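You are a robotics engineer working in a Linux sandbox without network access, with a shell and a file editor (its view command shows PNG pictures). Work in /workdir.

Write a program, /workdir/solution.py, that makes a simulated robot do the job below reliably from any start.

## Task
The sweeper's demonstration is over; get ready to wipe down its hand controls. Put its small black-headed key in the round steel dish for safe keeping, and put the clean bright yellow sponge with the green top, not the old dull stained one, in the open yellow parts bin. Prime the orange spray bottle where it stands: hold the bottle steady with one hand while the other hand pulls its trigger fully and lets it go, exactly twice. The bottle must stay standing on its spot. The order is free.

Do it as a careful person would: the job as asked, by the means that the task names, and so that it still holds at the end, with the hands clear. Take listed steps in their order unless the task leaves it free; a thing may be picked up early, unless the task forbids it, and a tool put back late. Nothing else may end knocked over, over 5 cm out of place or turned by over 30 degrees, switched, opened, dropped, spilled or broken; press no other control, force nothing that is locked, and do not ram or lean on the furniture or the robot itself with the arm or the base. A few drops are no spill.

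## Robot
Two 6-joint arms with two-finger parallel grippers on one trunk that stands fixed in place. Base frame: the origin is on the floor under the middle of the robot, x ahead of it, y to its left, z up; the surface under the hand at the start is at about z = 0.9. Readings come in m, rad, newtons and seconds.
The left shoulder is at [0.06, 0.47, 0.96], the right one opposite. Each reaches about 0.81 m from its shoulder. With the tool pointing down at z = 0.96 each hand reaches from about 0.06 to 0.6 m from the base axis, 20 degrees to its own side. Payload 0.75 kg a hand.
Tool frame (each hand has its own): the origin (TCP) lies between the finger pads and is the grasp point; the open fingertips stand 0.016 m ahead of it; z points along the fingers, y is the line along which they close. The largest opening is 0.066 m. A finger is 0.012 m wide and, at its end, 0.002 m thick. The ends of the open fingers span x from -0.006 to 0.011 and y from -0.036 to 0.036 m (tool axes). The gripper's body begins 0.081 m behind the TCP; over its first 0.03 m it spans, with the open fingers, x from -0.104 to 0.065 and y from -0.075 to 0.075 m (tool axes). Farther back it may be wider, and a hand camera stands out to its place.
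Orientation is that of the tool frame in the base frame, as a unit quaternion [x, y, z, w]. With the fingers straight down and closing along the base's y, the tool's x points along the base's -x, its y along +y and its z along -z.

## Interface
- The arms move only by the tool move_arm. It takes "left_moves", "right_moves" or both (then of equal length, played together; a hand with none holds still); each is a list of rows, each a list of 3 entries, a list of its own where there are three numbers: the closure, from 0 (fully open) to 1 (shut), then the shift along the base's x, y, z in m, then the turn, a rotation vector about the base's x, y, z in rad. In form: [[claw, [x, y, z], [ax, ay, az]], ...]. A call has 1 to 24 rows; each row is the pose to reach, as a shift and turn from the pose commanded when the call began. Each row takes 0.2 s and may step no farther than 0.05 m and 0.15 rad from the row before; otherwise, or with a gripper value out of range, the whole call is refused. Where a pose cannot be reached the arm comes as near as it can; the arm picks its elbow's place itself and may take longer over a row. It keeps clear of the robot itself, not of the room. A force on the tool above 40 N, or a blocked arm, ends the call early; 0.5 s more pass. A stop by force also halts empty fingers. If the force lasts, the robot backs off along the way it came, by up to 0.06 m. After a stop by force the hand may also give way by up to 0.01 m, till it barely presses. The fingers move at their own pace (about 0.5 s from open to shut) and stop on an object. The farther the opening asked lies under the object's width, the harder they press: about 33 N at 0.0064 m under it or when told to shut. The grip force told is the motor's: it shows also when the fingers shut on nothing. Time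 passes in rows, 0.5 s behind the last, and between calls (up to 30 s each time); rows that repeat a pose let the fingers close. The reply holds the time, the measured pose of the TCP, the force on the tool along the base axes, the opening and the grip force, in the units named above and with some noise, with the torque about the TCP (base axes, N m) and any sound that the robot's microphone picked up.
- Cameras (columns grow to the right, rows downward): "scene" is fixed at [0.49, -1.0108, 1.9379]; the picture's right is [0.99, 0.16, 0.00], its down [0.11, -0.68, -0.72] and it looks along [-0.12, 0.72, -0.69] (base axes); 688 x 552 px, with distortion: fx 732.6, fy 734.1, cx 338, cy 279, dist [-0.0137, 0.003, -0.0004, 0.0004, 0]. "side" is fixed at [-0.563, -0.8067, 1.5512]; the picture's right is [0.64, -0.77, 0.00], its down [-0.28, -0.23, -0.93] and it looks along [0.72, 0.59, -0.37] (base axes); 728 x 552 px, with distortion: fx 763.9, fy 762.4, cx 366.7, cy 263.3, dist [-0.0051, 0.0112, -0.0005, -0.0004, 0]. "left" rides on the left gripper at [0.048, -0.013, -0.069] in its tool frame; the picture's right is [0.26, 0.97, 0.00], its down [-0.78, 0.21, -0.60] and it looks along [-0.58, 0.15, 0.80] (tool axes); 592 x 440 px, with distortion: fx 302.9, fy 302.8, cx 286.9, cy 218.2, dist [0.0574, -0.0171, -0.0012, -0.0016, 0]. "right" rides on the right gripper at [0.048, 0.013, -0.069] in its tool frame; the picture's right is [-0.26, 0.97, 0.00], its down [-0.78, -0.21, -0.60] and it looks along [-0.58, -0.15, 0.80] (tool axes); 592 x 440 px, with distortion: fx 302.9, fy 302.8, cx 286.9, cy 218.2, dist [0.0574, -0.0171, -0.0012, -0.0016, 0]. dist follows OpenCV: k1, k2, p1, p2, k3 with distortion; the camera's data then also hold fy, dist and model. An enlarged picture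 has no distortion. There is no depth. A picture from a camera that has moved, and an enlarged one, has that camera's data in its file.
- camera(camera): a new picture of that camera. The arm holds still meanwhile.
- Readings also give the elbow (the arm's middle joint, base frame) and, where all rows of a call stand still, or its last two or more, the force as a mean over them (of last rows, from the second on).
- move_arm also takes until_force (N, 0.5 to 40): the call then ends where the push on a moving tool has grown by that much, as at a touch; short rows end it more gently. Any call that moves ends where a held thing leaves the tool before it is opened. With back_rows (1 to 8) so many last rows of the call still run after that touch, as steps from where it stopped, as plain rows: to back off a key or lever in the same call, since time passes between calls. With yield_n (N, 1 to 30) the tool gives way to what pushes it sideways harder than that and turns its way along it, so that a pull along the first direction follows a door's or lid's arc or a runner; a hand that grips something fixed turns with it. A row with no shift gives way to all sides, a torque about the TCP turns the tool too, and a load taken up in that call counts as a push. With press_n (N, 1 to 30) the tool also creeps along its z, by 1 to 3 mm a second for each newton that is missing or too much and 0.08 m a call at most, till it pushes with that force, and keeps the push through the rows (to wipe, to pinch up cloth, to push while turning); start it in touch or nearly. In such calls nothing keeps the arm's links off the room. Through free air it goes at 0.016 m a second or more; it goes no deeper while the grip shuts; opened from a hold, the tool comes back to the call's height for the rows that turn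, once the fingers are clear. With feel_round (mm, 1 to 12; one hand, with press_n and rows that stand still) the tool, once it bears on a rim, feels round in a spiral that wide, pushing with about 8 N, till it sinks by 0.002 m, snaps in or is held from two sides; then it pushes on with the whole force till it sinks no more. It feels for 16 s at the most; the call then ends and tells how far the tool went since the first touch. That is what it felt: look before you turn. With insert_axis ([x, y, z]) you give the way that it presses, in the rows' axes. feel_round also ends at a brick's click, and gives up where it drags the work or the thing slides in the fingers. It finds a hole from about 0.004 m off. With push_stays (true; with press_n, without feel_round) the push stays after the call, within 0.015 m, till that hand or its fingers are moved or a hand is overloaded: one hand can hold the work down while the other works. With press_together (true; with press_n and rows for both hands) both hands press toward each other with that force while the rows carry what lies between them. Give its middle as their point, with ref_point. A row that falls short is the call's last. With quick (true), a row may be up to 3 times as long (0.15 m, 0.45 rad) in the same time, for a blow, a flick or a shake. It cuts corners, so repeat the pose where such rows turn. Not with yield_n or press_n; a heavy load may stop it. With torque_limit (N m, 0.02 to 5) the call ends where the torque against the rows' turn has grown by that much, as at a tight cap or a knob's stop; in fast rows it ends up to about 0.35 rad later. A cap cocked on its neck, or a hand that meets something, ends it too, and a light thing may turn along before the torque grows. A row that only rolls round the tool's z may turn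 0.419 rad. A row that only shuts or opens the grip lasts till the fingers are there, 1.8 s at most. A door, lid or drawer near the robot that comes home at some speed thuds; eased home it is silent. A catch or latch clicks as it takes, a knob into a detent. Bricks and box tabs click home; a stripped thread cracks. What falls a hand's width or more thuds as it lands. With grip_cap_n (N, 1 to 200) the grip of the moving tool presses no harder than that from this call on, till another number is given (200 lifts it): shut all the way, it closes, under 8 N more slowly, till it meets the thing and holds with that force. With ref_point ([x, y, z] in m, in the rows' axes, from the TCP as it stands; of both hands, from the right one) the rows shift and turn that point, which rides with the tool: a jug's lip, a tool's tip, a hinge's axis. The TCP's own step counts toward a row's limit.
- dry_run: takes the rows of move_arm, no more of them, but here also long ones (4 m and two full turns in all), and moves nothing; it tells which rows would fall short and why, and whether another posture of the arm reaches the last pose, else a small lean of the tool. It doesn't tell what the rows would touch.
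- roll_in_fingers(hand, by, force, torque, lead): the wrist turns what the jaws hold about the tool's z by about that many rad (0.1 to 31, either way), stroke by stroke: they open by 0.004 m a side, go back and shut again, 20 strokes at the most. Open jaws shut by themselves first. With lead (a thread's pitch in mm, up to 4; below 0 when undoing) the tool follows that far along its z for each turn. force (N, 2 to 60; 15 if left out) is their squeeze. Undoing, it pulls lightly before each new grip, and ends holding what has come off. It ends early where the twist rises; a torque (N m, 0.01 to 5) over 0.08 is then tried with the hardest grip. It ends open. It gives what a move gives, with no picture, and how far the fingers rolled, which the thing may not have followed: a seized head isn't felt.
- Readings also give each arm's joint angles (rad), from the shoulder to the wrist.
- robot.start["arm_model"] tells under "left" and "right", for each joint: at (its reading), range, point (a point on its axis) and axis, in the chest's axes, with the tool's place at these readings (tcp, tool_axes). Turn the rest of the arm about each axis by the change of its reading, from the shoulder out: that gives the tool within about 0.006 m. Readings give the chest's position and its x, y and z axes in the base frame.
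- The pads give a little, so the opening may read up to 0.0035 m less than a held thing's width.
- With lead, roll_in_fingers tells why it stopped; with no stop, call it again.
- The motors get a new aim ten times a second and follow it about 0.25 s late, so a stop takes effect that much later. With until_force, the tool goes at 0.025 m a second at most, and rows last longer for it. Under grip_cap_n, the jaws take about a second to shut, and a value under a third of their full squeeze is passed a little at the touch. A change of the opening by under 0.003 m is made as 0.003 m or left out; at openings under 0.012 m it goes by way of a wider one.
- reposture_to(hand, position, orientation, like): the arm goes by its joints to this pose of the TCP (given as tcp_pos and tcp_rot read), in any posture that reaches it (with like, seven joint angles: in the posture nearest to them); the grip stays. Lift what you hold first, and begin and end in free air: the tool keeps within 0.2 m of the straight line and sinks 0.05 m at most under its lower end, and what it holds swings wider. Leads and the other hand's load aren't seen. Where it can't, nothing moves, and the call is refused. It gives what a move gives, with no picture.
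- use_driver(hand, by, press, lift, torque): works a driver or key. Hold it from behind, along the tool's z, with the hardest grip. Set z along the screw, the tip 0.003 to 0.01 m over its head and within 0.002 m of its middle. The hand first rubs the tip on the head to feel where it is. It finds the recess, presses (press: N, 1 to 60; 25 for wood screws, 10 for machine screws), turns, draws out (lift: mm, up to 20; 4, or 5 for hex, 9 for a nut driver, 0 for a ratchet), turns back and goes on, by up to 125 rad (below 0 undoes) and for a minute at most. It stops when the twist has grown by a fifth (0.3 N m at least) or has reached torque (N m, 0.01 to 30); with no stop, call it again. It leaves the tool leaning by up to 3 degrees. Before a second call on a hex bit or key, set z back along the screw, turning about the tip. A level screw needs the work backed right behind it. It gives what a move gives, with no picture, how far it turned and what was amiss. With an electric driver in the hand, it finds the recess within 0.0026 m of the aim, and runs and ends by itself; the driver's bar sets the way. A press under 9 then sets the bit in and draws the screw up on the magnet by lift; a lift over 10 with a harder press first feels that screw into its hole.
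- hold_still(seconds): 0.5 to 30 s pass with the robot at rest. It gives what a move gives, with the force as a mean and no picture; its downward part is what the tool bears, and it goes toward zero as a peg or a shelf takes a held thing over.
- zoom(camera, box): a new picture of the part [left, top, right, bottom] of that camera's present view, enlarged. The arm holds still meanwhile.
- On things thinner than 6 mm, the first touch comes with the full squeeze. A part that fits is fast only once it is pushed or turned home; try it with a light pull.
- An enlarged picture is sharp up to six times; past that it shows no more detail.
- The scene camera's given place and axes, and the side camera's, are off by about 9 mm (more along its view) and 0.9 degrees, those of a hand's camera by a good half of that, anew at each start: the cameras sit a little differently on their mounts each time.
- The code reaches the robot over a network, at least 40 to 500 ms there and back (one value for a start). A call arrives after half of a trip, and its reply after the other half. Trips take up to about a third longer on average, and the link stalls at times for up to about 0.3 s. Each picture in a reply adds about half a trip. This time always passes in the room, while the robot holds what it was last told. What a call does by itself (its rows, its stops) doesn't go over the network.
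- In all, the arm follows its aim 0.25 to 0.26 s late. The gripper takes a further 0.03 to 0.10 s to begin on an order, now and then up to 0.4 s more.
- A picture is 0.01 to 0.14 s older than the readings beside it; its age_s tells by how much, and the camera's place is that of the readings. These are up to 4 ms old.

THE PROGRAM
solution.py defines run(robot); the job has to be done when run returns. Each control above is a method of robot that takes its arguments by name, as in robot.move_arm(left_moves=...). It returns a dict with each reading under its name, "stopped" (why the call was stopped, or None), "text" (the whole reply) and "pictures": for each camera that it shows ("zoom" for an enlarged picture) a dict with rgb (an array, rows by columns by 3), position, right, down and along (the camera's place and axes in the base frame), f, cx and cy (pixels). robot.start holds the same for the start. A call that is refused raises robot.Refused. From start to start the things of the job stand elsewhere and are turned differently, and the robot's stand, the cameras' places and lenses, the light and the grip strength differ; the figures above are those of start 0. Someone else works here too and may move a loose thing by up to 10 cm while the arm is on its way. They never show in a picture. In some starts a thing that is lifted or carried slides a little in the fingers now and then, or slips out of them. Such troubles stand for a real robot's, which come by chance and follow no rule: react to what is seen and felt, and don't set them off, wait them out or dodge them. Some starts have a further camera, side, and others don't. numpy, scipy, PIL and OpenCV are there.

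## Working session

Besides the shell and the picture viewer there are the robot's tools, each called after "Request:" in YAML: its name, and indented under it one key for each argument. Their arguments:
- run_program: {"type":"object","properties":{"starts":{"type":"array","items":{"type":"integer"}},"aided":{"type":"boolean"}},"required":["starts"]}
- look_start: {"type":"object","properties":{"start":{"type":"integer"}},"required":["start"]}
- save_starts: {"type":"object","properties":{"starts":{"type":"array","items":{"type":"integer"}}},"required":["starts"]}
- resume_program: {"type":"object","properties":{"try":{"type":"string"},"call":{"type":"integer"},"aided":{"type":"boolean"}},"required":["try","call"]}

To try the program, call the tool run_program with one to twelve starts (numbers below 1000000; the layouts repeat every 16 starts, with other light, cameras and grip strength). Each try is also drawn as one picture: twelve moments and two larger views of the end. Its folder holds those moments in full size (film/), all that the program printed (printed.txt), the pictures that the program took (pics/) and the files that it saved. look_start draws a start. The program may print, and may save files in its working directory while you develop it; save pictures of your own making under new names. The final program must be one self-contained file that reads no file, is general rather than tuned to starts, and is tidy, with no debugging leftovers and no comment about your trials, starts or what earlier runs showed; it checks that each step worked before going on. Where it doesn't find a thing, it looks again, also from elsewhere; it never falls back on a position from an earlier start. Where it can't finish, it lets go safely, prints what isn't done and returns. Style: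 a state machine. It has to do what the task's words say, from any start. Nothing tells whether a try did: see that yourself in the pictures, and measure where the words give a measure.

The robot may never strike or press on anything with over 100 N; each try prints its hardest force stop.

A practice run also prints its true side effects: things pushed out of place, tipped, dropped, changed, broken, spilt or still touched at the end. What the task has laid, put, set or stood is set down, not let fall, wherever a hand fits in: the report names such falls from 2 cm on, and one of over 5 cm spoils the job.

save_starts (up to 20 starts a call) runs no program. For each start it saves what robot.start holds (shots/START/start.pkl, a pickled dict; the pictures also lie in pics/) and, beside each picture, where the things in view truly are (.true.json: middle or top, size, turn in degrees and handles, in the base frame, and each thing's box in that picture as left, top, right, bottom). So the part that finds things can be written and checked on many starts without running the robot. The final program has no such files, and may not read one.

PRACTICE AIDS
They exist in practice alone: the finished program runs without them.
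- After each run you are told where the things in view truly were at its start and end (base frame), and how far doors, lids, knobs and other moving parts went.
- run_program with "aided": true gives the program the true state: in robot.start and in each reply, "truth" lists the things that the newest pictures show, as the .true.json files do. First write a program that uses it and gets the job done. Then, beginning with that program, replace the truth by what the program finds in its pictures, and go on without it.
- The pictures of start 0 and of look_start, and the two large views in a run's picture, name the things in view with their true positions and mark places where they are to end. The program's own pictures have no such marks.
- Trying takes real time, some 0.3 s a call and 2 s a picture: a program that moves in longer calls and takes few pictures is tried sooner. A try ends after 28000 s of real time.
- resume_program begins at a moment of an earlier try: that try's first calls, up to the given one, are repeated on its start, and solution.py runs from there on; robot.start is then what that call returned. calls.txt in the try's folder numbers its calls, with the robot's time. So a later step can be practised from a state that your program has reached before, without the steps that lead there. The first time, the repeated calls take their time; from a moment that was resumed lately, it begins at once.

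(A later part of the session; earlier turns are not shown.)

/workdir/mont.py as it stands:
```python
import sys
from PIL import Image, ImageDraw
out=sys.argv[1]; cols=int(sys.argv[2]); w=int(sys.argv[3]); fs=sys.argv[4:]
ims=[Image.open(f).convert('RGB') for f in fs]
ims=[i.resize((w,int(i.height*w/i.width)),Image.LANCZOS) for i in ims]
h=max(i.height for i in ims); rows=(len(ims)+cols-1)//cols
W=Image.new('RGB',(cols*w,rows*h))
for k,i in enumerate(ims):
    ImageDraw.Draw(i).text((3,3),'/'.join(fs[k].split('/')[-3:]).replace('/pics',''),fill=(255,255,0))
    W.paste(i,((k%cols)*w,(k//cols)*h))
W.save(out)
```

Request:
run_program:
  starts: [93,94,95,96,97,98,99,100,101,103,104,105]
  aided: false

```text
start 93: the program ran to its end; ended at 228 s after 187 calls; force stops 0; side effects: none; picture: runs/042_start93/film.png
truly, at the start (base frame, m): sweeper key middle [0.42, 0.149, 0.903], turned -180.0 degrees; steel parts dish middle [0.527, 0.328, 0.921], turned -158.0 degrees; sponge middle [0.441, -0.034, 0.916]; parts bin middle [0.404, -0.375, 0.962], turned 0.0 degrees; degreaser spray middle [0.587, -0.03, 1.035], turned -79.0 degrees; degreaser spray trigger middle [0.58, 0.006, 1.125], turned to -0.0 degrees (shut 0.0, open 20.0); glass cleaner spray trigger middle [0.636, -0.483, 1.125], turned to -0.0 degrees (shut 0.0, open 20.0); glass cleaner spray middle [0.67, -0.47, 1.035], turned 20.0 degrees; measuring jug middle [0.69, 0.57, 0.972], turned -80.0 degrees
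truly, at the end (base frame, m): sweeper key middle [0.528, 0.329, 0.917], turned -150.0 degrees; steel parts dish middle [0.527, 0.328, 0.921], turned -158.0 degrees; sponge middle [0.418, -0.416, 0.92]; parts bin middle [0.404, -0.376, 0.962], turned 0.0 degrees; degreaser spray middle [0.588, -0.03, 1.035], turned -79.0 degrees; degreaser spray trigger middle [0.581, 0.006, 1.125], turned to -0.0 degrees (shut 0.0, open 20.0); glass cleaner spray trigger middle [0.636, -0.483, 1.125], turned to -0.0 degrees (shut 0.0, open 20.0); glass cleaner spray middle [0.67, -0.47, 1.035], turned 20.0 degrees
truly, parts that move: degreaser spray trigger turns from 0 (shut) to 20 (open) degrees: -0 at the start, -0 to 20 on the way, -0 at the end; glass cleaner spray trigger turns from 0 (shut) to 20 (open) degrees: -0 at the start, -0 to -0 on the way, -0 at the end
PICK: the key is not to be seen
The job is done.

start 94: the program ran to its end; ended at 208 s after 173 calls; force stops 0; side effects: none; picture: runs/042_start94/film.png
truly, at the start (base frame, m): sweeper key middle [0.47, 0.149, 0.903], turned -180.0 degrees; steel parts dish middle [0.591, 0.278, 0.921], turned 134.0 degrees; sponge middle [0.6, -0.136, 0.916]; parts bin middle [0.527, -0.409, 0.962], turned 173.0 degrees; degreaser spray middle [0.558, 0.065, 1.035], turned -33.0 degrees; degreaser spray trigger middle [0.527, 0.085, 1.125], turned to -0.0 degrees (shut 0.0, open 20.0); glass cleaner spray trigger middle [0.686, -0.483, 1.125], turned to -0.0 degrees (shut 0.0, open 20.0)
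truly, at the end (base frame, m): sweeper key middle [0.59, 0.276, 0.917], turned -152.0 degrees; steel parts dish middle [0.591, 0.278, 0.921], turned 134.0 degrees; sponge middle [0.531, -0.454, 0.92]; parts bin middle [0.527, -0.409, 0.962], turned 173.0 degrees; degreaser spray middle [0.557, 0.067, 1.035], turned -41.0 degrees; degreaser spray trigger middle [0.529, 0.091, 1.125], turned to -0.0 degrees (shut 0.0, open 20.0); glass cleaner spray trigger middle [0.686, -0.483, 1.125], turned to -0.0 degrees (shut 0.0, open 20.0)
truly, parts that move: degreaser spray trigger turns from 0 (shut) to 20 (open) degrees: -0 at the start, -0 to 20 on the way, -0 at the end; glass cleaner spray trigger turns from 0 (shut) to 20 (open) degrees: -0 at the start, -0 to -0 on the way, -0 at the end
The job is done.

start 95: the program ran to its end; ended at 242 s after 194 calls; force stops 0; side effects: none; picture: runs/042_start95/film.png
truly, at the start (base frame, m): sweeper key middle [0.42, 0.249, 0.903], turned -180.0 degrees; steel parts dish middle [0.526, 0.262, 0.921], turned 91.0 degrees; sponge middle [0.423, -0.066, 0.916]; parts bin middle [0.421, -0.291, 0.962], turned 170.0 degrees; degreaser spray middle [0.529, 0.064, 1.035], turned 156.0 degrees; degreaser spray trigger middle [0.563, 0.049, 1.125], turned to -0.0 degrees (shut 0.0, open 20.0); glass cleaner spray trigger middle [0.636, -0.383, 1.125], turned to -0.0 degrees (shut 0.0, open 20.0); glass cleaner spray middle [0.67, -0.37, 1.035], turned 20.0 degrees
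truly, at the end (base frame, m): sweeper key middle [0.524, 0.262, 0.917], turned -165.0 degrees; steel parts dish middle [0.526, 0.262, 0.921], turned 91.0 degrees; sponge middle [0.414, -0.35, 0.92]; parts bin middle [0.421, -0.291, 0.962], turned 170.0 degrees; degreaser spray middle [0.531, 0.064, 1.035], turned 156.0 degrees; degreaser spray trigger middle [0.565, 0.049, 1.125], turned to -0.0 degrees (shut 0.0, open 20.0); glass cleaner spray trigger middle [0.636, -0.383, 1.125], turned to -0.0 degrees (shut 0.0, open 20.0)
truly, parts that move: degreaser spray trigger turns from 0 (shut) to 20 (open) degrees: -0 at the start, -0 to 20 on the way, -0 at the end; glass cleaner spray trigger turns from 0 (shut) to 20 (open) degrees: -0 at the start, -0 to -0 on the way, -0 at the end
The job is done.

start 96: the program ran to its end; ended at 213 s after 182 calls; force stops 0; side effects: none; picture: runs/042_start96/film.png
truly, at the start (base frame, m): sweeper key middle [0.37, 0.099, 0.903], turned -180.0 degrees; steel parts dish middle [0.366, 0.245, 0.921], turned 78.0 degrees; sponge middle [0.35, -0.114, 0.916]; parts bin middle [0.404, -0.361, 0.962], turned 154.0 degrees; degreaser spray middle [0.574, 0.002, 1.035], turned -62.0 degrees; degreaser spray trigger middle [0.557, 0.035, 1.125], turned to -0.0 degrees (shut 0.0, open 20.0); glass cleaner spray trigger middle [0.586, -0.533, 1.125], turned to -0.0 degrees (shut 0.0, open 20.0); glass cleaner spray middle [0.62, -0.52, 1.035], turned 20.0 degrees; measuring jug middle [0.64, 0.52, 0.972], turned -80.0 degrees
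truly, at the end (base frame, m): sweeper key middle [0.367, 0.245, 0.917], turned -165.0 degrees; steel parts dish middle [0.366, 0.245, 0.921], turned 78.0 degrees; sponge middle [0.417, -0.347, 0.92]; parts bin middle [0.412, -0.351, 0.962], turned 154.0 degrees; degreaser spray middle [0.575, 0.002, 1.035], turned -62.0 degrees; degreaser spray trigger middle [0.558, 0.034, 1.125], turned to -0.0 degrees (shut 0.0, open 20.0); glass cleaner spray trigger middle [0.586, -0.533, 1.125], turned to -0.0 degrees (shut 0.0, open 20.0); glass cleaner spray middle [0.62, -0.52, 1.035], turned 20.0 degrees; measuring jug middle [0.64, 0.52, 0.972], turned -80.0 degrees
truly, parts that move: degreaser spray trigger turns from 0 (shut) to 20 (open) degrees: -0 at the start, -0 to 20 on the way, -0 at the end; glass cleaner spray trigger turns from 0 (shut) to 20 (open) degrees: -0 at the start, -0 to -0 on the way, -0 at the end
The job is done.

start 97: the program ran to its end; ended at 266 s after 189 calls; force stops 0; side effects: none; picture: runs/042_start97/film.png
truly, at the start (base frame, m): sweeper key middle [0.37, 0.199, 0.903], turned -180.0 degrees; steel parts dish middle [0.463, 0.348, 0.921], turned -165.0 degrees; sponge middle [0.515, -0.085, 0.916]; parts bin middle [0.413, -0.301, 0.962], turned -3.0 degrees; degreaser spray middle [0.408, 0.11, 1.035], turned -16.0 degrees; degreaser spray trigger middle [0.372, 0.12, 1.125], turned to -0.0 degrees (shut 0.0, open 20.0); glass cleaner spray trigger middle [0.586, -0.433, 1.125], turned to -0.0 degrees (shut 0.0, open 20.0); glass cleaner spray middle [0.62, -0.42, 1.035], turned 20.0 degrees; measuring jug middle [0.64, 0.62, 0.972], turned -80.0 degrees; torch middle [0.63, 0.33, 0.922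], turned -90.0 degrees
truly, at the end (base frame, m): sweeper key middle [0.466, 0.345, 0.917], turned -166.0 degrees; steel parts dish middle [0.463, 0.348, 0.921], turned -164.0 degrees; sponge middle [0.409, -0.36, 0.92]; parts bin middle [0.413, -0.301, 0.962], turned -3.0 degrees; degreaser spray middle [0.409, 0.107, 1.035], turned -16.0 degrees; degreaser spray trigger middle [0.374, 0.118, 1.125], turned to -0.0 degrees (shut 0.0, open 20.0); glass cleaner spray trigger middle [0.586, -0.433, 1.125], turned to -0.0 degrees (shut 0.0, open 20.0); glass cleaner spray middle [0.62, -0.42, 1.035], turned 20.0 degrees
truly, parts that move: degreaser spray trigger turns from 0 (shut) to 20 (open) degrees: -0 at the start, -0 to 20 on the way, -0 at the end; glass cleaner spray trigger turns from 0 (shut) to 20 (open) degrees: -0 at the start, -0 to -0 on the way, -0 at the end
The job is done.

start 98: the program ran to its end; ended at 241 s after 164 calls; force stops 0; side effects: none; picture: runs/042_start98/film.png
truly, at the start (base frame, m): sweeper key middle [0.37, 0.099, 0.903], turned -180.0 degrees; steel parts dish middle [0.434, 0.299, 0.921], turned 72.0 degrees; sponge middle [0.402, -0.116, 0.916]; parts bin middle [0.413, -0.347, 0.962], turned 70.0 degrees; degreaser spray middle [0.491, 0.054, 1.035], turned -77.0 degrees; degreaser spray trigger middle [0.483, 0.09, 1.125], turned to -0.0 degrees (shut 0.0, open 20.0); glass cleaner spray trigger middle [0.586, -0.533, 1.125], turned to -0.0 degrees (shut 0.0, open 20.0); glass cleaner spray middle [0.62, -0.52, 1.035], turned 20.0 degrees; measuring jug middle [0.64, 0.52, 0.972], turned -80.0 degrees
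truly, at the end (base frame, m): sweeper key middle [0.432, 0.299, 0.917], turned -153.0 degrees; steel parts dish middle [0.434, 0.299, 0.921], turned 72.0 degrees; sponge middle [0.455, -0.356, 0.92]; parts bin middle [0.413, -0.347, 0.962], turned 70.0 degrees; degreaser spray middle [0.493, 0.056, 1.035], turned -78.0 degrees; degreaser spray trigger middle [0.486, 0.092, 1.125], turned to -0.0 degrees (shut 0.0, open 20.0); glass cleaner spray trigger middle [0.586, -0.533, 1.125], turned to -0.0 degrees (shut 0.0, open 20.0); glass cleaner spray middle [0.62, -0.52, 1.035], turned 20.0 degrees; measuring jug middle [0.64, 0.52, 0.972], turned -80.0 degrees
truly, parts that move: degreaser spray trigger turns from 0 (shut) to 20 (open) degrees: -0 at the start, -0 to 20 on the way, -0 at the end; glass cleaner spray trigger turns from 0 (shut) to 20 (open) degrees: -0 at the start, -0 to -0 on the way, -0 at the end
The job is done.

start 99: the program ran to its end; ended at 281 s after 178 calls; force stops 0; side effects: none; picture: runs/042_start99/film.png
truly, at the start (base frame, m): sweeper key middle [0.47, 0.099, 0.903], turned -180.0 degrees; steel parts dish middle [0.512, 0.304, 0.921], turned 32.0 degrees; sponge middle [0.588, -0.168, 0.916]; parts bin middle [0.508, -0.399, 0.962], turned -160.0 degrees; degreaser spray middle [0.553, 0.029, 1.035], turned -155.0 degrees; degreaser spray trigger middle [0.586, 0.045, 1.125], turned to -0.0 degrees (shut 0.0, open 20.0); glass cleaner spray trigger middle [0.686, -0.533, 1.125], turned to -0.0 degrees (shut 0.0, open 20.0)
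truly, at the end (base frame, m): sweeper key middle [0.511, 0.301, 0.917], turned -167.0 degrees; steel parts dish middle [0.512, 0.304, 0.921], turned 32.0 degrees; sponge middle [0.517, -0.415, 0.92]; parts bin middle [0.513, -0.412, 0.962], turned -160.0 degrees; degreaser spray middle [0.554, 0.03, 1.035], turned -155.0 degrees; degreaser spray trigger middle [0.588, 0.045, 1.125], turned to -0.0 degrees (shut 0.0, open 20.0); glass cleaner spray trigger middle [0.686, -0.533, 1.125], turned to -0.0 degrees (shut 0.0, open 20.0)
truly, parts that move: degreaser spray trigger turns from 0 (shut) to 20 (open) degrees: -0 at the start, -0 to 20 on the way, -0 at the end; glass cleaner spray trigger turns from 0 (shut) to 20 (open) degrees: -0 at the start, -0 to -0 on the way, -0 at the end
The job is done.

start 100: the program ran to its end; ended at 215 s after 186 calls; force stops 0; side effects: none; picture: runs/042_start100/film.png
truly, at the start (base frame, m): sweeper key middle [0.47, 0.099, 0.903], turned -180.0 degrees; steel parts dish middle [0.518, 0.282, 0.921], turned -136.0 degrees; sponge middle [0.593, -0.181, 0.916]; parts bin middle [0.489, -0.411, 0.962], turned -40.0 degrees; degreaser spray middle [0.546, -0.064, 1.035], turned -176.0 degrees; degreaser spray trigger middle [0.583, -0.062, 1.125], turned to -0.0 degrees (shut 0.0, open 20.0); glass cleaner spray trigger middle [0.686, -0.533, 1.125], turned to -0.0 degrees (shut 0.0, open 20.0)
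truly, at the end (base frame, m): sweeper key middle [0.519, 0.285, 0.917], turned -165.0 degrees; steel parts dish middle [0.519, 0.282, 0.921], turned -136.0 degrees; sponge middle [0.511, -0.381, 0.92]; parts bin middle [0.489, -0.411, 0.962], turned -40.0 degrees; degreaser spray middle [0.549, -0.062, 1.035], turned -177.0 degrees; degreaser spray trigger middle [0.586, -0.06, 1.125], turned to -0.0 degrees (shut 0.0, open 20.0); glass cleaner spray trigger middle [0.686, -0.533, 1.125], turned to -0.0 degrees (shut 0.0, open 20.0)
truly, parts that move: degreaser spray trigger turns from 0 (shut) to 20 (open) degrees: -0 at the start, -0 to 20 on the way, -0 at the end; glass cleaner spray trigger turns from 0 (shut) to 20 (open) degrees: -0 at the start, -0 to -0 on the way, -0 at the end
The job is done.

start 101: the program ran to its end; ended at 231 s after 199 calls; force stops 0; side effects: none; picture: runs/042_start101/film.png
truly, at the start (base frame, m): sweeper key middle [0.47, 0.149, 0.903], turned -180.0 degrees; steel parts dish middle [0.556, 0.337, 0.921], turned 154.0 degrees; sponge middle [0.474, -0.203, 0.916]; parts bin middle [0.556, -0.416, 0.962], turned -173.0 degrees; degreaser spray middle [0.547, 0.051, 1.035], turned 120.0 degrees; degreaser spray trigger middle [0.565, 0.019, 1.125], turned to -0.0 degrees (shut 0.0, open 20.0); glass cleaner spray trigger middle [0.686, -0.483, 1.125], turned to -0.0 degrees (shut 0.0, open 20.0)
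truly, at the end (base frame, m): sweeper key middle [0.556, 0.336, 0.917], turned -151.0 degrees; steel parts dish middle [0.556, 0.337, 0.921], turned 154.0 degrees; sponge middle [0.572, -0.471, 0.92]; parts bin middle [0.556, -0.416, 0.962], turned -173.0 degrees; degreaser spray middle [0.548, 0.05, 1.035], turned 118.0 degrees; degreaser spray trigger middle [0.566, 0.018, 1.125], turned to -0.0 degrees (shut 0.0, open 20.0); glass cleaner spray trigger middle [0.686, -0.483, 1.125], turned to -0.0 degrees (shut 0.0, open 20.0)
truly, parts that move: degreaser spray trigger turns from 0 (shut) to 20 (open) degrees: -0 at the start, -0 to 20 on the way, -0 at the end; glass cleaner spray trigger turns from 0 (shut) to 20 (open) degrees: -0 at the start, -0 to -0 on the way, -0 at the end
PICK: the key is not where it was
The job is done.

start 103: the program ran to its end; ended at 225 s after 179 calls; force stops 0; side effects: none; picture: runs/042_start103/film.png
truly, at the start (base frame, m): sweeper key middle [0.42, 0.199, 0.903], turned -180.0 degrees; steel parts dish middle [0.521, 0.302, 0.921], turned 3.0 degrees; sponge middle [0.491, -0.098, 0.916]; parts bin middle [0.512, -0.345, 0.962], turned 1.0 degrees; degreaser spray middle [0.544, 0.083, 1.035], turned 13.0 degrees; degreaser spray trigger middle [0.508, 0.075, 1.125], turned to -0.0 degrees (shut 0.0, open 20.0); glass cleaner spray trigger middle [0.636, -0.433, 1.125], turned to -0.0 degrees (shut 0.0, open 20.0); glass cleaner spray middle [0.67, -0.42, 1.035], turned 20.0 degrees
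truly, at the end (base frame, m): sweeper key middle [0.518, 0.3, 0.917], turned -165.0 degrees; steel parts dish middle [0.521, 0.302, 0.921], turned 3.0 degrees; sponge middle [0.525, -0.371, 0.92]; parts bin middle [0.512, -0.345, 0.962], turned 1.0 degrees; degreaser spray middle [0.544, 0.084, 1.035], turned 14.0 degrees; degreaser spray trigger middle [0.508, 0.075, 1.125], turned to -0.0 degrees (shut 0.0, open 20.0); glass cleaner spray trigger middle [0.636, -0.433, 1.125], turned to -0.0 degrees (shut 0.0, open 20.0); glass cleaner spray middle [0.67, -0.42, 1.035], turned 20.0 degrees
truly, parts that move: degreaser spray trigger turns from 0 (shut) to 20 (open) degrees: -0 at the start, -0 to 20 on the way, -0 at the end; glass cleaner spray trigger turns from 0 (shut) to 20 (open) degrees: -0 at the start, -0 to -0 on the way, -0 at the end
The job is done.

start 104: the program ran to its end; ended at 256 s after 173 calls; force stops 0; side effects: none; picture: runs/042_start104/film.png
truly, at the start (base frame, m): sweeper key middle [0.52, 0.149, 0.903], turned -180.0 degrees; steel parts dish middle [0.562, 0.313, 0.921], turned -66.0 degrees; sponge middle [0.49, -0.164, 0.916]; parts bin middle [0.543, -0.396, 0.962], turned -37.0 degrees; degreaser spray middle [0.56, 0.01, 1.035], turned 72.0 degrees; degreaser spray trigger middle [0.549, -0.025, 1.125], turned to -0.0 degrees (shut 0.0, open 20.0); glass cleaner spray trigger middle [0.736, -0.483, 1.125], turned to -0.0 degrees (shut 0.0, open 20.0)
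truly, at the end (base frame, m): sweeper key middle [0.561, 0.317, 0.917], turned -167.0 degrees; steel parts dish middle [0.562, 0.313, 0.921], turned -66.0 degrees; sponge middle [0.531, -0.431, 0.92]; parts bin middle [0.543, -0.396, 0.962], turned -37.0 degrees; degreaser spray middle [0.562, 0.01, 1.035], turned 72.0 degrees; degreaser spray trigger middle [0.55, -0.025, 1.125], turned to -0.0 degrees (shut 0.0, open 20.0); glass cleaner spray trigger middle [0.736, -0.483, 1.125], turned to -0.0 degrees (shut 0.0, open 20.0)
truly, parts that move: degreaser spray trigger turns from 0 (shut) to 20 (open) degrees: -0 at the start, -0 to 20 on the way, -0 at the end; glass cleaner spray trigger turns from 0 (shut) to 20 (open) degrees: -0 at the start, -0 to -0 on the way, -0 at the end
The job is done.

start 105: the program ran to its end; ended at 198 s after 167 calls; force stops 0; side effects: none; picture: runs/042_start105/film.png
truly, at the start (base frame, m): sweeper key middle [0.37, 0.199, 0.903], turned -180.0 degrees; steel parts dish middle [0.413, 0.364, 0.921], turned -42.0 degrees; sponge middle [0.499, -0.07, 0.916]; parts bin middle [0.406, -0.284, 0.962], turned 70.0 degrees; degreaser spray middle [0.365, 0.039, 1.035], turned 153.0 degrees; degreaser spray trigger middle [0.398, 0.022, 1.125], turned to -0.0 degrees (shut 0.0, open 20.0); glass cleaner spray trigger middle [0.586, -0.433, 1.125], turned to -0.0 degrees (shut 0.0, open 20.0); glass cleaner spray middle [0.62, -0.42, 1.035], turned 20.0 degrees; measuring jug middle [0.64, 0.62, 0.972], turned -80.0 degrees; torch middle [0.63, 0.33, 0.922], turned -90.0 degrees
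truly, at the end (base frame, m): sweeper key middle [0.414, 0.363, 0.917], turned -148.0 degrees; steel parts dish middle [0.413, 0.364, 0.921], turned -42.0 degrees; sponge middle [0.461, -0.293, 0.92]; parts bin middle [0.406, -0.284, 0.962], turned 70.0 degrees; degreaser spray middle [0.366, 0.037, 1.035], turned 153.0 degrees; degreaser spray trigger middle [0.399, 0.021, 1.125], turned to -0.0 degrees (shut 0.0, open 20.0); glass cleaner spray trigger middle [0.586, -0.433, 1.125], turned to -0.0 degrees (shut 0.0, open 20.0); glass cleaner spray middle [0.62, -0.42, 1.035], turned 20.0 degrees
truly, parts that move: degreaser spray trigger turns from 0 (shut) to 20 (open) degrees: -0 at the start, -0 to 20 on the way, -0 at the end; glass cleaner spray trigger turns from 0 (shut) to 20 (open) degrees: -0 at the start, -0 to -0 on the way, -0 at the end
The job is done.
```

```bash
cd /workdir && ls runs/042_start93; tail -32 runs/042_start93/calls.txt | cut -c1-260; for s in 93 94 95 96 97 98 99 100 101 103 104 105; do echo -n "$s clicks: "; grep -ci "click" runs/042_start$s/calls.txt; grep -i "thud\|left the tool" runs/042_start$s/calls.txt | cut -c1-200; done
```

```text
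calls.txt
film
film.png
pics
printed.txt
solution.py
156 186.4 s move_arm
157 187.3 s move_arm
158 189.0 s move_arm
159 189.1 s camera
160 190.3 s move_arm
161 190.4 s camera
162 191.5 s move_arm
163 191.6 s camera
164 193.7 s move_arm
165 194.6 s move_arm
166 194.7 s camera
167 195.8 s move_arm
168 197.7 s move_arm
169 198.8 s move_arm
170 199.8 s move_arm
171 201.1 s move_arm
172 202.0 s move_arm
173 203.7 s move_arm
174 204.7 s move_arm
175 206.6 s move_arm
176 207.9 s move_arm
177 210.7 s move_arm
178 210.9 s camera
179 214.7 s move_arm
180 214.9 s camera
181 215.3 s camera
182 219.1 s move_arm
183 219.3 s camera
184 223.4 s move_arm
185 223.6 s camera
186 227.4 s move_arm
187 227.6 s camera
93 clicks: 0
94 clicks: 0
95 clicks: 0
96 clicks: 0
97 clicks: 0
98 clicks: 0
99 clicks: 0
100 clicks: 0
101 clicks: 0
103 clicks: 0
104 clicks: 0
105 clicks: 0
```

View /workdir/runs/042_start99/film.png

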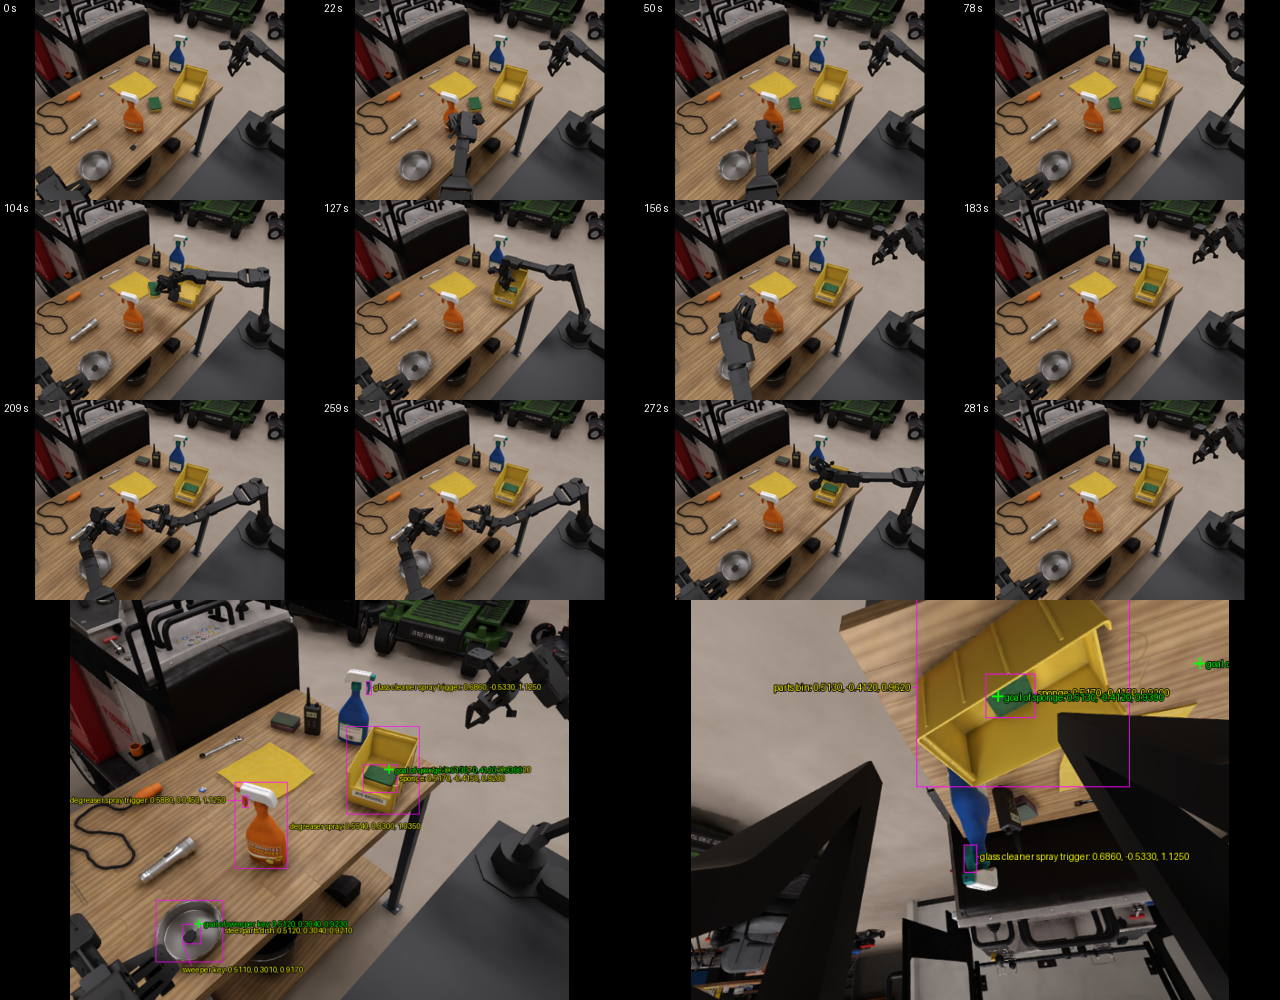

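```bash
cd /workdir && grep -n "class Priming" solution.py; sed -n '/^class Priming/,$p' solution.py
```

```text
1720:class Priming:
class Priming:
    """One hand holds the bottle under its neck. The other comes from the side, with one finger behind the
    collar and one before the trigger, and pulls by shutting. Poses are kept in the bottle's frame."""
    PULLS = 2
    STANDOFF, GAP = 0.075, 0.028
    SHIFT = (2 * MM, 2 * MM, 4 * DEG)       # how far a grip may move the bottle
    COLLAR_RADIUS, TRIGGER_FRONT, TRIGGER_STROKE, PULL_HEIGHT = 16.5 * MM, 46 * MM, 13 * MM, 214 * MM

    def __init__(self, rig):
        self.rig, self.pulls = rig, 0
        self.holder = self.puller = self.hold = self.straddle = None
        self.engaged = []       # the hands that are at the bottle
        self.spot = None        # where the bottle stood when it was taken hold of
        self.unmoved = True

    @property
    def done(self):
        return self.pulls >= self.PULLS

    def faults(self):
        checks = {f'the trigger was pulled {self.pulls} times, not {self.PULLS}': self.pulls == self.PULLS,
                  'the bottle is not seen standing on its spot': self.unmoved}
        return [fault for fault, passed in checks.items() if not passed]

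    def on_bottle(self, pose):
        return self.rig.frame_of('bottle') @ pose

    def straddles(self):
        """The finger's upper edge bears on the trigger; the lower it lies, the less force the pull takes."""
        side, skew, dip, roll = grid((-1, 1), degrees(-24, 30, 6), degrees(-6, 24, 6), (0, np.pi))
        turns = tool_turn(side * (np.pi / 2 + skew), dip, roll)
        front = self.TRIGGER_FRONT * np.cos(skew) + 6 * MM * abs(np.sin(skew))
        depth = 7 * MM + np.maximum(0, -self.TRIGGER_FRONT * np.sin(skew))
        middle = (front - self.COLLAR_RADIUS) / 2 + 1 * MM
        height = self.PULL_HEIGHT - 5 * MM - (depth + 6 * MM) * np.tan(dip + FINGER_TAPER)
        poses = tip_at(turns, middle * np.cos(skew) - depth * np.sin(skew),
                       side * (middle * np.sin(skew) + depth * np.cos(skew)), height)
        under_head = HEAD_FIELD.nearest(np.eye(4), carry(poses, finger_skin(FULL_OPENING)))
        return poses, ((skew - 10 * DEG) / 0.3) ** 2 + (dip / 0.5) ** 2 + crowding(under_head, 0.009)

    def holds(self):
        azimuth, dip, roll, height = grid(degrees(0, 350, 10), degrees(-10, 30, 10), (0, np.pi),
                                          np.array([138, 150, 162, 174, 184]) * MM)
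        poses = backed(frame(tool_turn(azimuth, dip, roll), np.outer(height, UP)), 4 * MM)
        askew = ramp(height, 0.18, 0.14) * np.sin(azimuth) ** 2
        by_body = BOTTLE.field.nearest(np.eye(4), carry(shifted(poses, -5 * MM * UP), finger_skin(FULL_OPENING)))
        by_trigger = TRIGGER_FIELD.nearest(np.eye(4), carry(poses, finger_skin(0.034)))
        costs = 4 * askew + (dip / 0.7) ** 2 + crowding(by_body, 0.014) + crowding(by_trigger, 0.015)
        return poses, np.where(by_body > 3 * MM, costs, np.inf)

    def plan(self):
        """Picks the hands and their poses."""
        (straddles, straddle_costs), (holds, hold_costs) = self.straddles(), self.holds()

        def shortlist(hand, poses, costs):
            stages = [backed(self.on_bottle(poses), back) for back in (0, self.STANDOFF / 2, self.STANDOFF)]
            return hand.ranked(stages, costs, 0.025, 240, touching=['bottle'])

        puller_skin = np.vstack([HAND_SKIN, finger_skin(FULL_OPENING)])
        best = (np.inf,)
        for holder, puller in itertools.permutations(self.rig.hands.values()):
            pulling = shortlist(puller, straddles, straddle_costs)
            for hold_cost, hold in shortlist(holder, holds, hold_costs) if pulling else ():
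                costs, index = map(np.array, zip(*pulling))
                if hold_cost + costs[0] >= best[0]:
                    break
                stages = np.array([backed(straddles[index], back) for back in (0, self.STANDOFF / 2)])
                apart = ARM_FIELDS[0].nearest(holds[hold], carry(stages, puller_skin)).min(0)
                costs = np.where(apart > 0.008, hold_cost + costs + crowding(apart, 0.032), np.inf)
                if costs.min() < best[0]:
                    best = (costs.min(), holder, puller, holds[hold], straddles[index[costs.argmin()]])
        if len(best) == 1:
            raise Setback('the hands find no room at the bottle')
        _, self.holder, self.puller, self.hold, self.straddle = best

    def stand_by(self, hand, pose):
        hand.grip(FULL_OPENING)
        hand.travel(backed(self.on_bottle(pose), self.STANDOFF))
        self.rig.watch(hand, 'bottle')

    def take_hold(self):
        hand = self.holder
        self.rig.take_clicks()
        self.stand_by(self.puller, self.straddle)
        self.stand_by(hand, self.hold)
        self.engaged, self.spot = [hand], self.rig.atlas['bottle']
        hand.settle(backed(self.on_bottle(self.hold), 0.03), 3 * MM)
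        self.rig.watch(hand, 'bottle')
        hand.settle(self.on_bottle(self.hold), 1.5 * MM, pace=0.008)
        hand.grip(0.0, 20)
        self.check_hold()
        self.rig.atlas.loosen('bottle', self.SHIFT)

    def check_hold(self):
        if not (0.022 < self.holder.width < 0.055 and self.holder.squeeze > 8):
            raise Setback('the bottle is not held')

    def reach_trigger(self):
        hand = self.puller
        self.rig.watch(hand, 'bottle')
        self.engaged = [hand, self.holder]
        for tolerance in (3 * MM, 1.2 * MM):
            hand.settle(backed(self.on_bottle(self.straddle), self.GAP), tolerance)
            self.rig.watch(hand, 'bottle')
        hand.settle(self.on_bottle(self.straddle), 1.5 * MM, pace=0.005)
        self.rig.watch(hand, 'bottle')
        hand.settle(self.on_bottle(self.straddle), 2 * MM, pace=0.005, tries=2)
        self.check_hold()
        self.pulls += self.rig.take_clicks()

    def follow_trigger(self, share):
        """Shifts the hand by a share of the trigger's stroke, so that shutting leaves the bottle unmoved."""
        self.puller.nudge(np.eye(6)[1] * -np.sign(self.straddle[0, 1]) * share * self.TRIGGER_STROKE)

    def pull(self):
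        """Shuts on the trigger. A pull that has begun is carried through, since it counts once it has clicked."""
        hand = self.puller
        with suppress(Setback):
            self.follow_trigger(0.5)
        for force in (20, 200, 200):
            with suppress(Setback):
                hand.grip(0.0, force)
        home = 0.038 < hand.width < 0.055 and hand.squeeze > 12
        self.pulls += max(self.rig.take_clicks(), home)
        if not home:
            raise Setback('the trigger was not pulled home')

    def release(self):
        """Opens, and draws the fingers back from the trigger."""
        hand = self.puller
        hand.grip(FULL_OPENING)
        self.rig.atlas.loosen('bottle', self.SHIFT)
        self.follow_trigger(-0.5)
        hand.slide(backed(self.on_bottle(self.straddle), self.GAP), pace=0.006)

    def let_go(self):
        """The hands leave the bottle the way they came, the one at the trigger first."""
        while self.engaged:
            hand = self.engaged[0]
            hand.grip(FULL_OPENING)
            pose = self.on_bottle(self.hold if hand is self.holder else self.straddle)
            hand.retreat(self.STANDOFF - np.clip((inverse(hand.pose) @ pose)[2, 3], 0, self.STANDOFF))
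            self.engaged.pop(0)
            self.pulls += self.rig.take_clicks()

    def check_bottle(self):
        rig = self.rig
        seen = 'bottle' in rig.look(self.holder.side, 'bottle') or rig.locate('bottle')
        self.unmoved = seen and np.linalg.norm(rig.atlas['bottle'][:2] - self.spot[:2]) < 0.03


# ---------------------------------------------------------------- the job

class State(Enum):
    SURVEY = auto()
    CALIBRATE = auto()
    CHOOSE = auto()
    FIND = auto()
    MAKE_ROOM = auto()
    PICK = auto()
    CARRY = auto()
    SET_DOWN = auto()
    PUT_BACK = auto()
    PLAN_PRIMING = auto()
    HOLD_BOTTLE = auto()
    REACH_TRIGGER = auto()
    PULL = auto()
    RELEASE = auto()
    LET_GO = auto()
    RECOVER = auto()
    GIVE_UP = auto()
    REPORT = auto()
    DONE = auto()


class Job:
    """Each state is the method of its name, which returns the next state. A Setback leads to RECOVER."""
    PATIENCE = 7    # setbacks after which a chore is left; twice as many end the job

    def __init__(self, robot):
        self.rig = Rig(robot)
        self.priming = Priming(self.rig)
        self.chores = [KeyErrand(self.rig), SpongeErrand(self.rig), self.priming]
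        self.chore, self.setbacks = None, Counter()

    def run(self):
        state = State.SURVEY
        while state is not State.DONE:
            state = self.step(state)

    def step(self, state):
        try:
            return getattr(self, state.name.lower())()
        except (Setback, ValueError, cv2.error) as setback:
            print(f'{state.name}: {setback}')
            self.setbacks[self.chore] += 1
            for hand in self.rig.hands.values():
                hand.shunned += hand.goals
            return State.RECOVER if self.setbacks[self.chore] < 2 * self.PATIENCE else State.GIVE_UP

    def worth_trying(self, chore):
        return not chore.done and self.setbacks[chore] < self.PATIENCE

    def survey(self):
        rig = self.rig
        for camera in rig.fixed_cameras:
            view = rig.view(camera, rig.robot.start['pictures'][camera])
            rig.study(view, () if 'sponge' in rig.atlas else ['sponge'])
        return State.CALIBRATE

    def calibrate(self):
        """Where the fingers do not stand out from what lies behind them, the hand tries again over the table."""
        for hand in self.rig.hands.values():
            for place in lookouts(hand)[:3]:
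                if self.rig.calibrate(hand):
                    break
                self.rig.face(hand, np.array([[*place, TABLE_Z]]), 0.3)
        return State.CHOOSE

    def choose(self):
        chore = next(filter(self.worth_trying, self.chores), None)
        if chore is not self.chore:
            for hand in self.rig.hands.values():
                hand.rest()
        if chore is None:
            return State.REPORT
        self.chore = chore
        return State.PLAN_PRIMING if chore is self.priming else State.FIND

    def find(self):
        """Looks into the container, and for the thing if it is not there."""
        rig, errand = self.rig, self.chore
        if 'bottle' not in rig.atlas:
            rig.find(errand.hand, 'bottle')
        rig.find(errand.hand, errand.container)
        errand.done = errand.lies_inside(rig.view(errand.side))
        if errand.done:
            return State.CHOOSE
        rig.find(errand.hand, errand.thing, errand.hints)
        return State.PICK if errand.plan_grasp() else State.MAKE_ROOM

    def make_room(self):
        """Rakes the thing into the open. Where that cannot be done, a cramped grasp has to do."""
        self.setbacks[self.chore] += 1
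        try:
            self.chore.rake_clear()
        except NoRoom:
            if self.chore.grasp is None:
                raise
            return State.PICK
        self.chore.let_go()
        return State.CHOOSE

    def pick(self):
        self.chore.pick()
        return State.CARRY

    def carry(self):
        """If there is no way into the container with this hold, the thing is put back to be taken anew."""
        try:
            self.chore.carry_over()
        except NoRoom:
            self.setbacks[self.chore] += 1
            return State.PUT_BACK
        return State.SET_DOWN

    def set_down(self):
        self.chore.deliver()
        return State.FIND

    def put_back(self):
        self.chore.put_back()
        self.chore.let_go()
        return State.CHOOSE

    def plan_priming(self):
        for hand in self.rig.hands.values():
            hand.rest()
        for hand in self.rig.hands.values():
            self.rig.find(hand, 'bottle')
            hand.rest()
        self.priming.plan()
        return State.HOLD_BOTTLE

    def hold_bottle(self):
        self.priming.take_hold()
        return State.REACH_TRIGGER

    def reach_trigger(self):
        self.priming.reach_trigger()
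        return State.LET_GO if self.priming.done else State.PULL

    def pull(self):
        self.priming.pull()
        return State.RELEASE

    def release(self):
        self.priming.release()
        return State.LET_GO if self.priming.done else State.REACH_TRIGGER

    def let_go(self):
        if self.priming.engaged:
            self.priming.let_go()
            self.priming.check_bottle()
        return State.CHOOSE

    def recover(self):
        if self.chore is None:
            return State.CALIBRATE
        if self.chore is self.priming:
            return State.LET_GO
        if self.chore.hand.load and self.chore.holding():
            return State.CARRY if self.worth_trying(self.chore) and self.chore.carries < 3 else State.PUT_BACK
        self.chore.let_go()
        return State.CHOOSE

    def give_up(self):
        for hand in self.rig.hands.values():
            with suppress(Setback):
                if hand.load:
                    hand.sink()
            with suppress(Setback):
                hand.load = []
                hand.grip(FULL_OPENING)
                hand.rest()
        return State.REPORT

    def report(self):
        faults = [fault for chore in self.chores for fault in chore.faults()]
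        print('Not done: ' + '; '.join(faults) if faults else 'The job is done.')
        return State.DONE


def run(robot):
    Job(robot).run()
```

```bash
cd /workdir && ls runs/042_start93/film runs/042_start93/pics | head -70; python3 - <<'E'
from PIL import Image, ImageDraw
ss=[93,94,95,96,97,98,99,100,101,103,104,105]
W,H=400,320
m=Image.new('RGB',(W*4,H*3))
for i,s in enumerate(ss):
    im=Image.open(f'runs/042_start{s}/film.png').convert('RGB').crop((70,600,570,1000)).resize((W,H))
    ImageDraw.Draw(im).text((4,4),str(s),fill='white')
    m.paste(im,(i%4*W,i//4*H))
m.save('/tmp/ends042.png')
E
ls runs/042_start101/pics | head -40
```

```text
runs/042_start93/film:
00_0s.png
01_24s.png
02_31s.png
03_59s.png
04_77s.png
05_98s.png
06_109s.png
07_134s.png
08_163s.png
09_211s.png
10_219s.png
11_228s.png

runs/042_start93/pics:
000_left.json
000_left.png
000_right.json
000_right.png
000_scene.json
000_scene.png
000_side.json
000_side.png
002_left.json
002_left.png
004_left.json
004_left.png
006_right.json
006_right.png
009_right.json
009_right.png
011_scene.json
011_scene.png
012_side.json
012_side.png
013_left.json
013_left.png
014_left.json
014_left.png
015_scene.json
015_scene.png
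016_zoom.json
016_zoom.png
018_scene.json
018_scene.png
019_left.json
019_left.png
022_scene.json
022_scene.png
023_left.json
023_left.png
028_scene.json
028_scene.png
029_side.json
029_side.png
030_left.json
030_left.png
031_left.json
031_left.png
033_scene.json
033_scene.png
034_left.json
034_left.png
035_scene.json
035_scene.png
036_zoom.json
036_zoom.png
038_scene.json
038_scene.png
039_left.json
000_left.json
000_left.png
000_right.json
000_right.png
000_scene.json
000_scene.png
000_side.json
000_side.png
002_left.json
002_left.png
004_left.json
004_left.png
006_right.json
006_right.png
009_right.json
009_right.png
011_scene.json
011_scene.png
012_left.json
012_left.png
013_left.json
013_left.png
014_scene.json
014_scene.png
015_zoom.json
015_zoom.png
016_zoom.json
016_zoom.png
017_side.json
017_side.png
018_zoom.json
018_zoom.png
021_scene.json
021_scene.png
022_left.json
022_left.png
023_zoom.json
023_zoom.png
024_zoom.json
024_zoom.png
```

View /tmp/ends042.png

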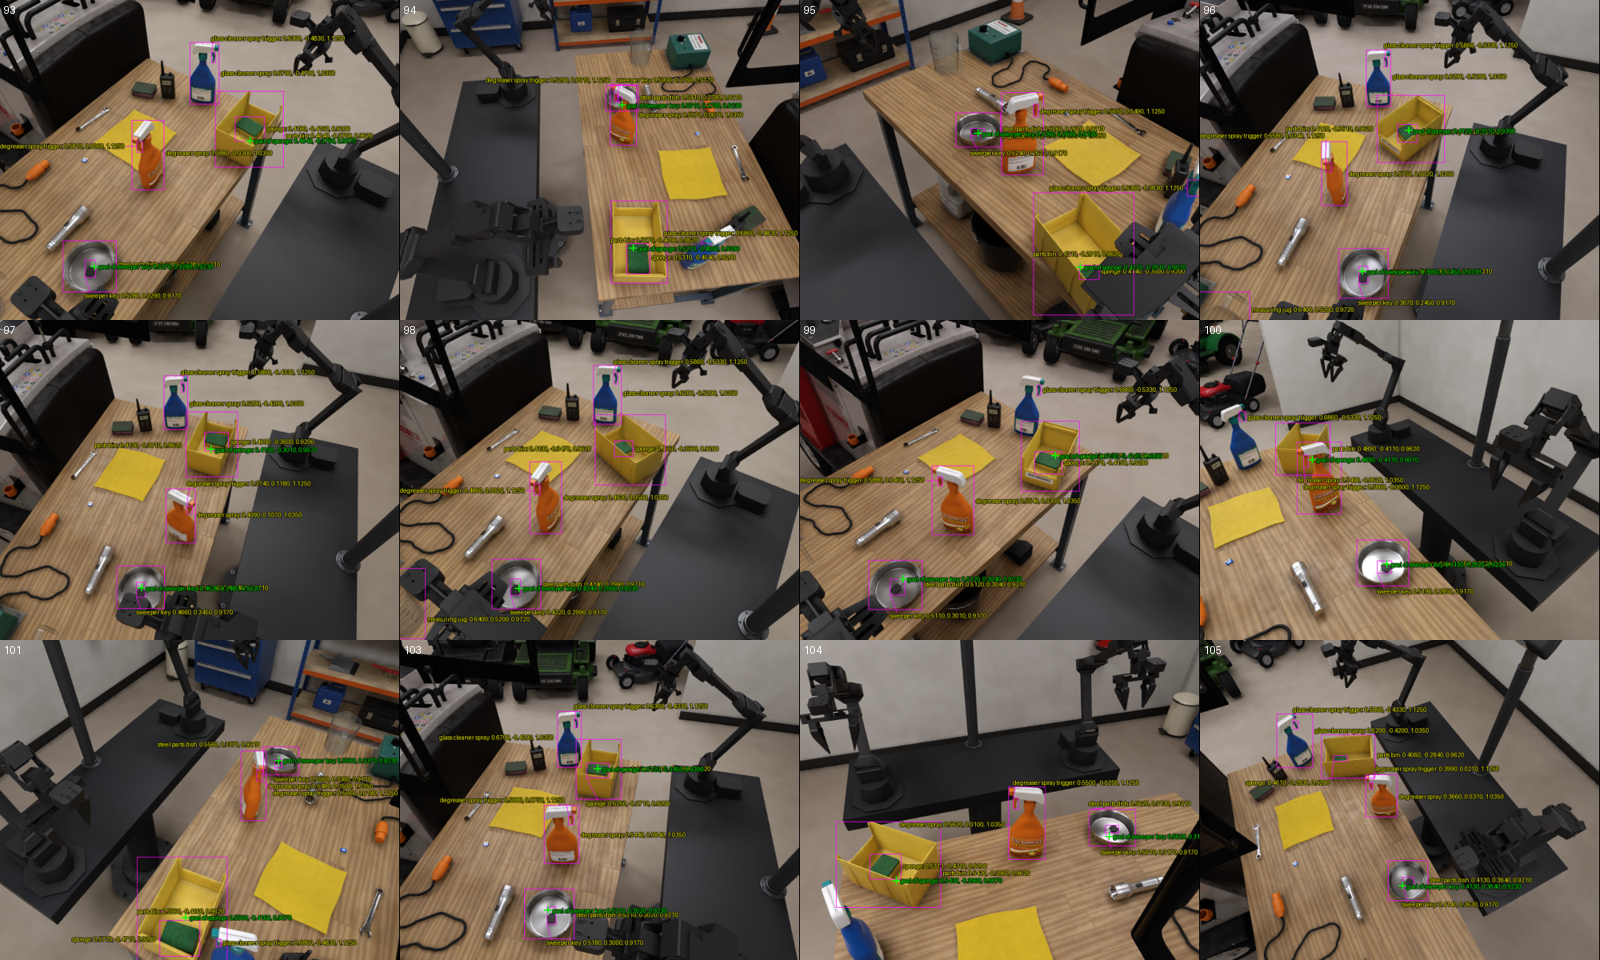

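```bash
cd /workdir && ls runs/042_start101/pics/*.png | xargs -n1 basename | sed -n 18,40p | tr '\n' ' '; echo; sed -n 14,36p runs/042_start93/calls.txt | tr '\n' ';'; echo; sed -n 24,50p runs/042_start101/calls.txt | tr '\n' ';'; P=runs/042_start93/pics; python3 mont.py /tmp/s93.png 3 520 $P/018_scene.png $P/022_scene.png $P/028_scene.png $P/019_left.png $P/023_left.png $P/034_left.png
```

```text
022_left.png 023_zoom.png 024_zoom.png 025_zoom.png 027_scene.png 028_left.png 029_zoom.png 031_scene.png 032_left.png 036_scene.png 038_scene.png 040_scene.png 041_left.png 045_scene.png 046_left.png 047_left.png 049_scene.png 050_left.png 053_scene.png 055_scene.png 056_left.png 058_left.png 065_scene.png 
14 10.9 s camera;15 11.6 s zoom;16 14.1 s move_arm;17 14.2 s camera;18 14.6 s camera;19 16.1 s move_arm;20 18.4 s move_arm;21 18.5 s camera;22 18.9 s camera;23 20.6 s move_arm;24 21.5 s move_arm;25 24.0 s move_arm;26 24.2 s camera;27 24.6 s camera;28 25.0 s camera;29 25.4 s camera;30 27.9 s move_arm;31 28.1 s camera;32 28.5 s camera;33 28.9 s camera;34 29.5 s zoom;35 31.3 s move_arm;36 31.5 s camera;
24 17.7 s move_arm;25 17.8 s camera;26 18.1 s camera;27 18.3 s zoom;28 20.9 s move_arm;29 21.0 s camera;30 21.3 s camera;31 22.7 s move_arm;32 26.3 s move_arm;33 26.3 s camera;34 29.8 s move_arm;35 29.8 s camera;36 33.2 s move_arm;37 33.3 s camera;38 33.6 s camera;39 35.0 s move_arm;40 35.8 s move_arm;41 38.0 s move_arm;42 38.1 s camera;43 38.4 s camera;44 38.5 s camera;45 40.8 s move_arm;46 40.9 s camera;47 41.2 s camera;48 42.3 s move_arm;49 44.7 s move_arm;50 44.8 s camera;
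```

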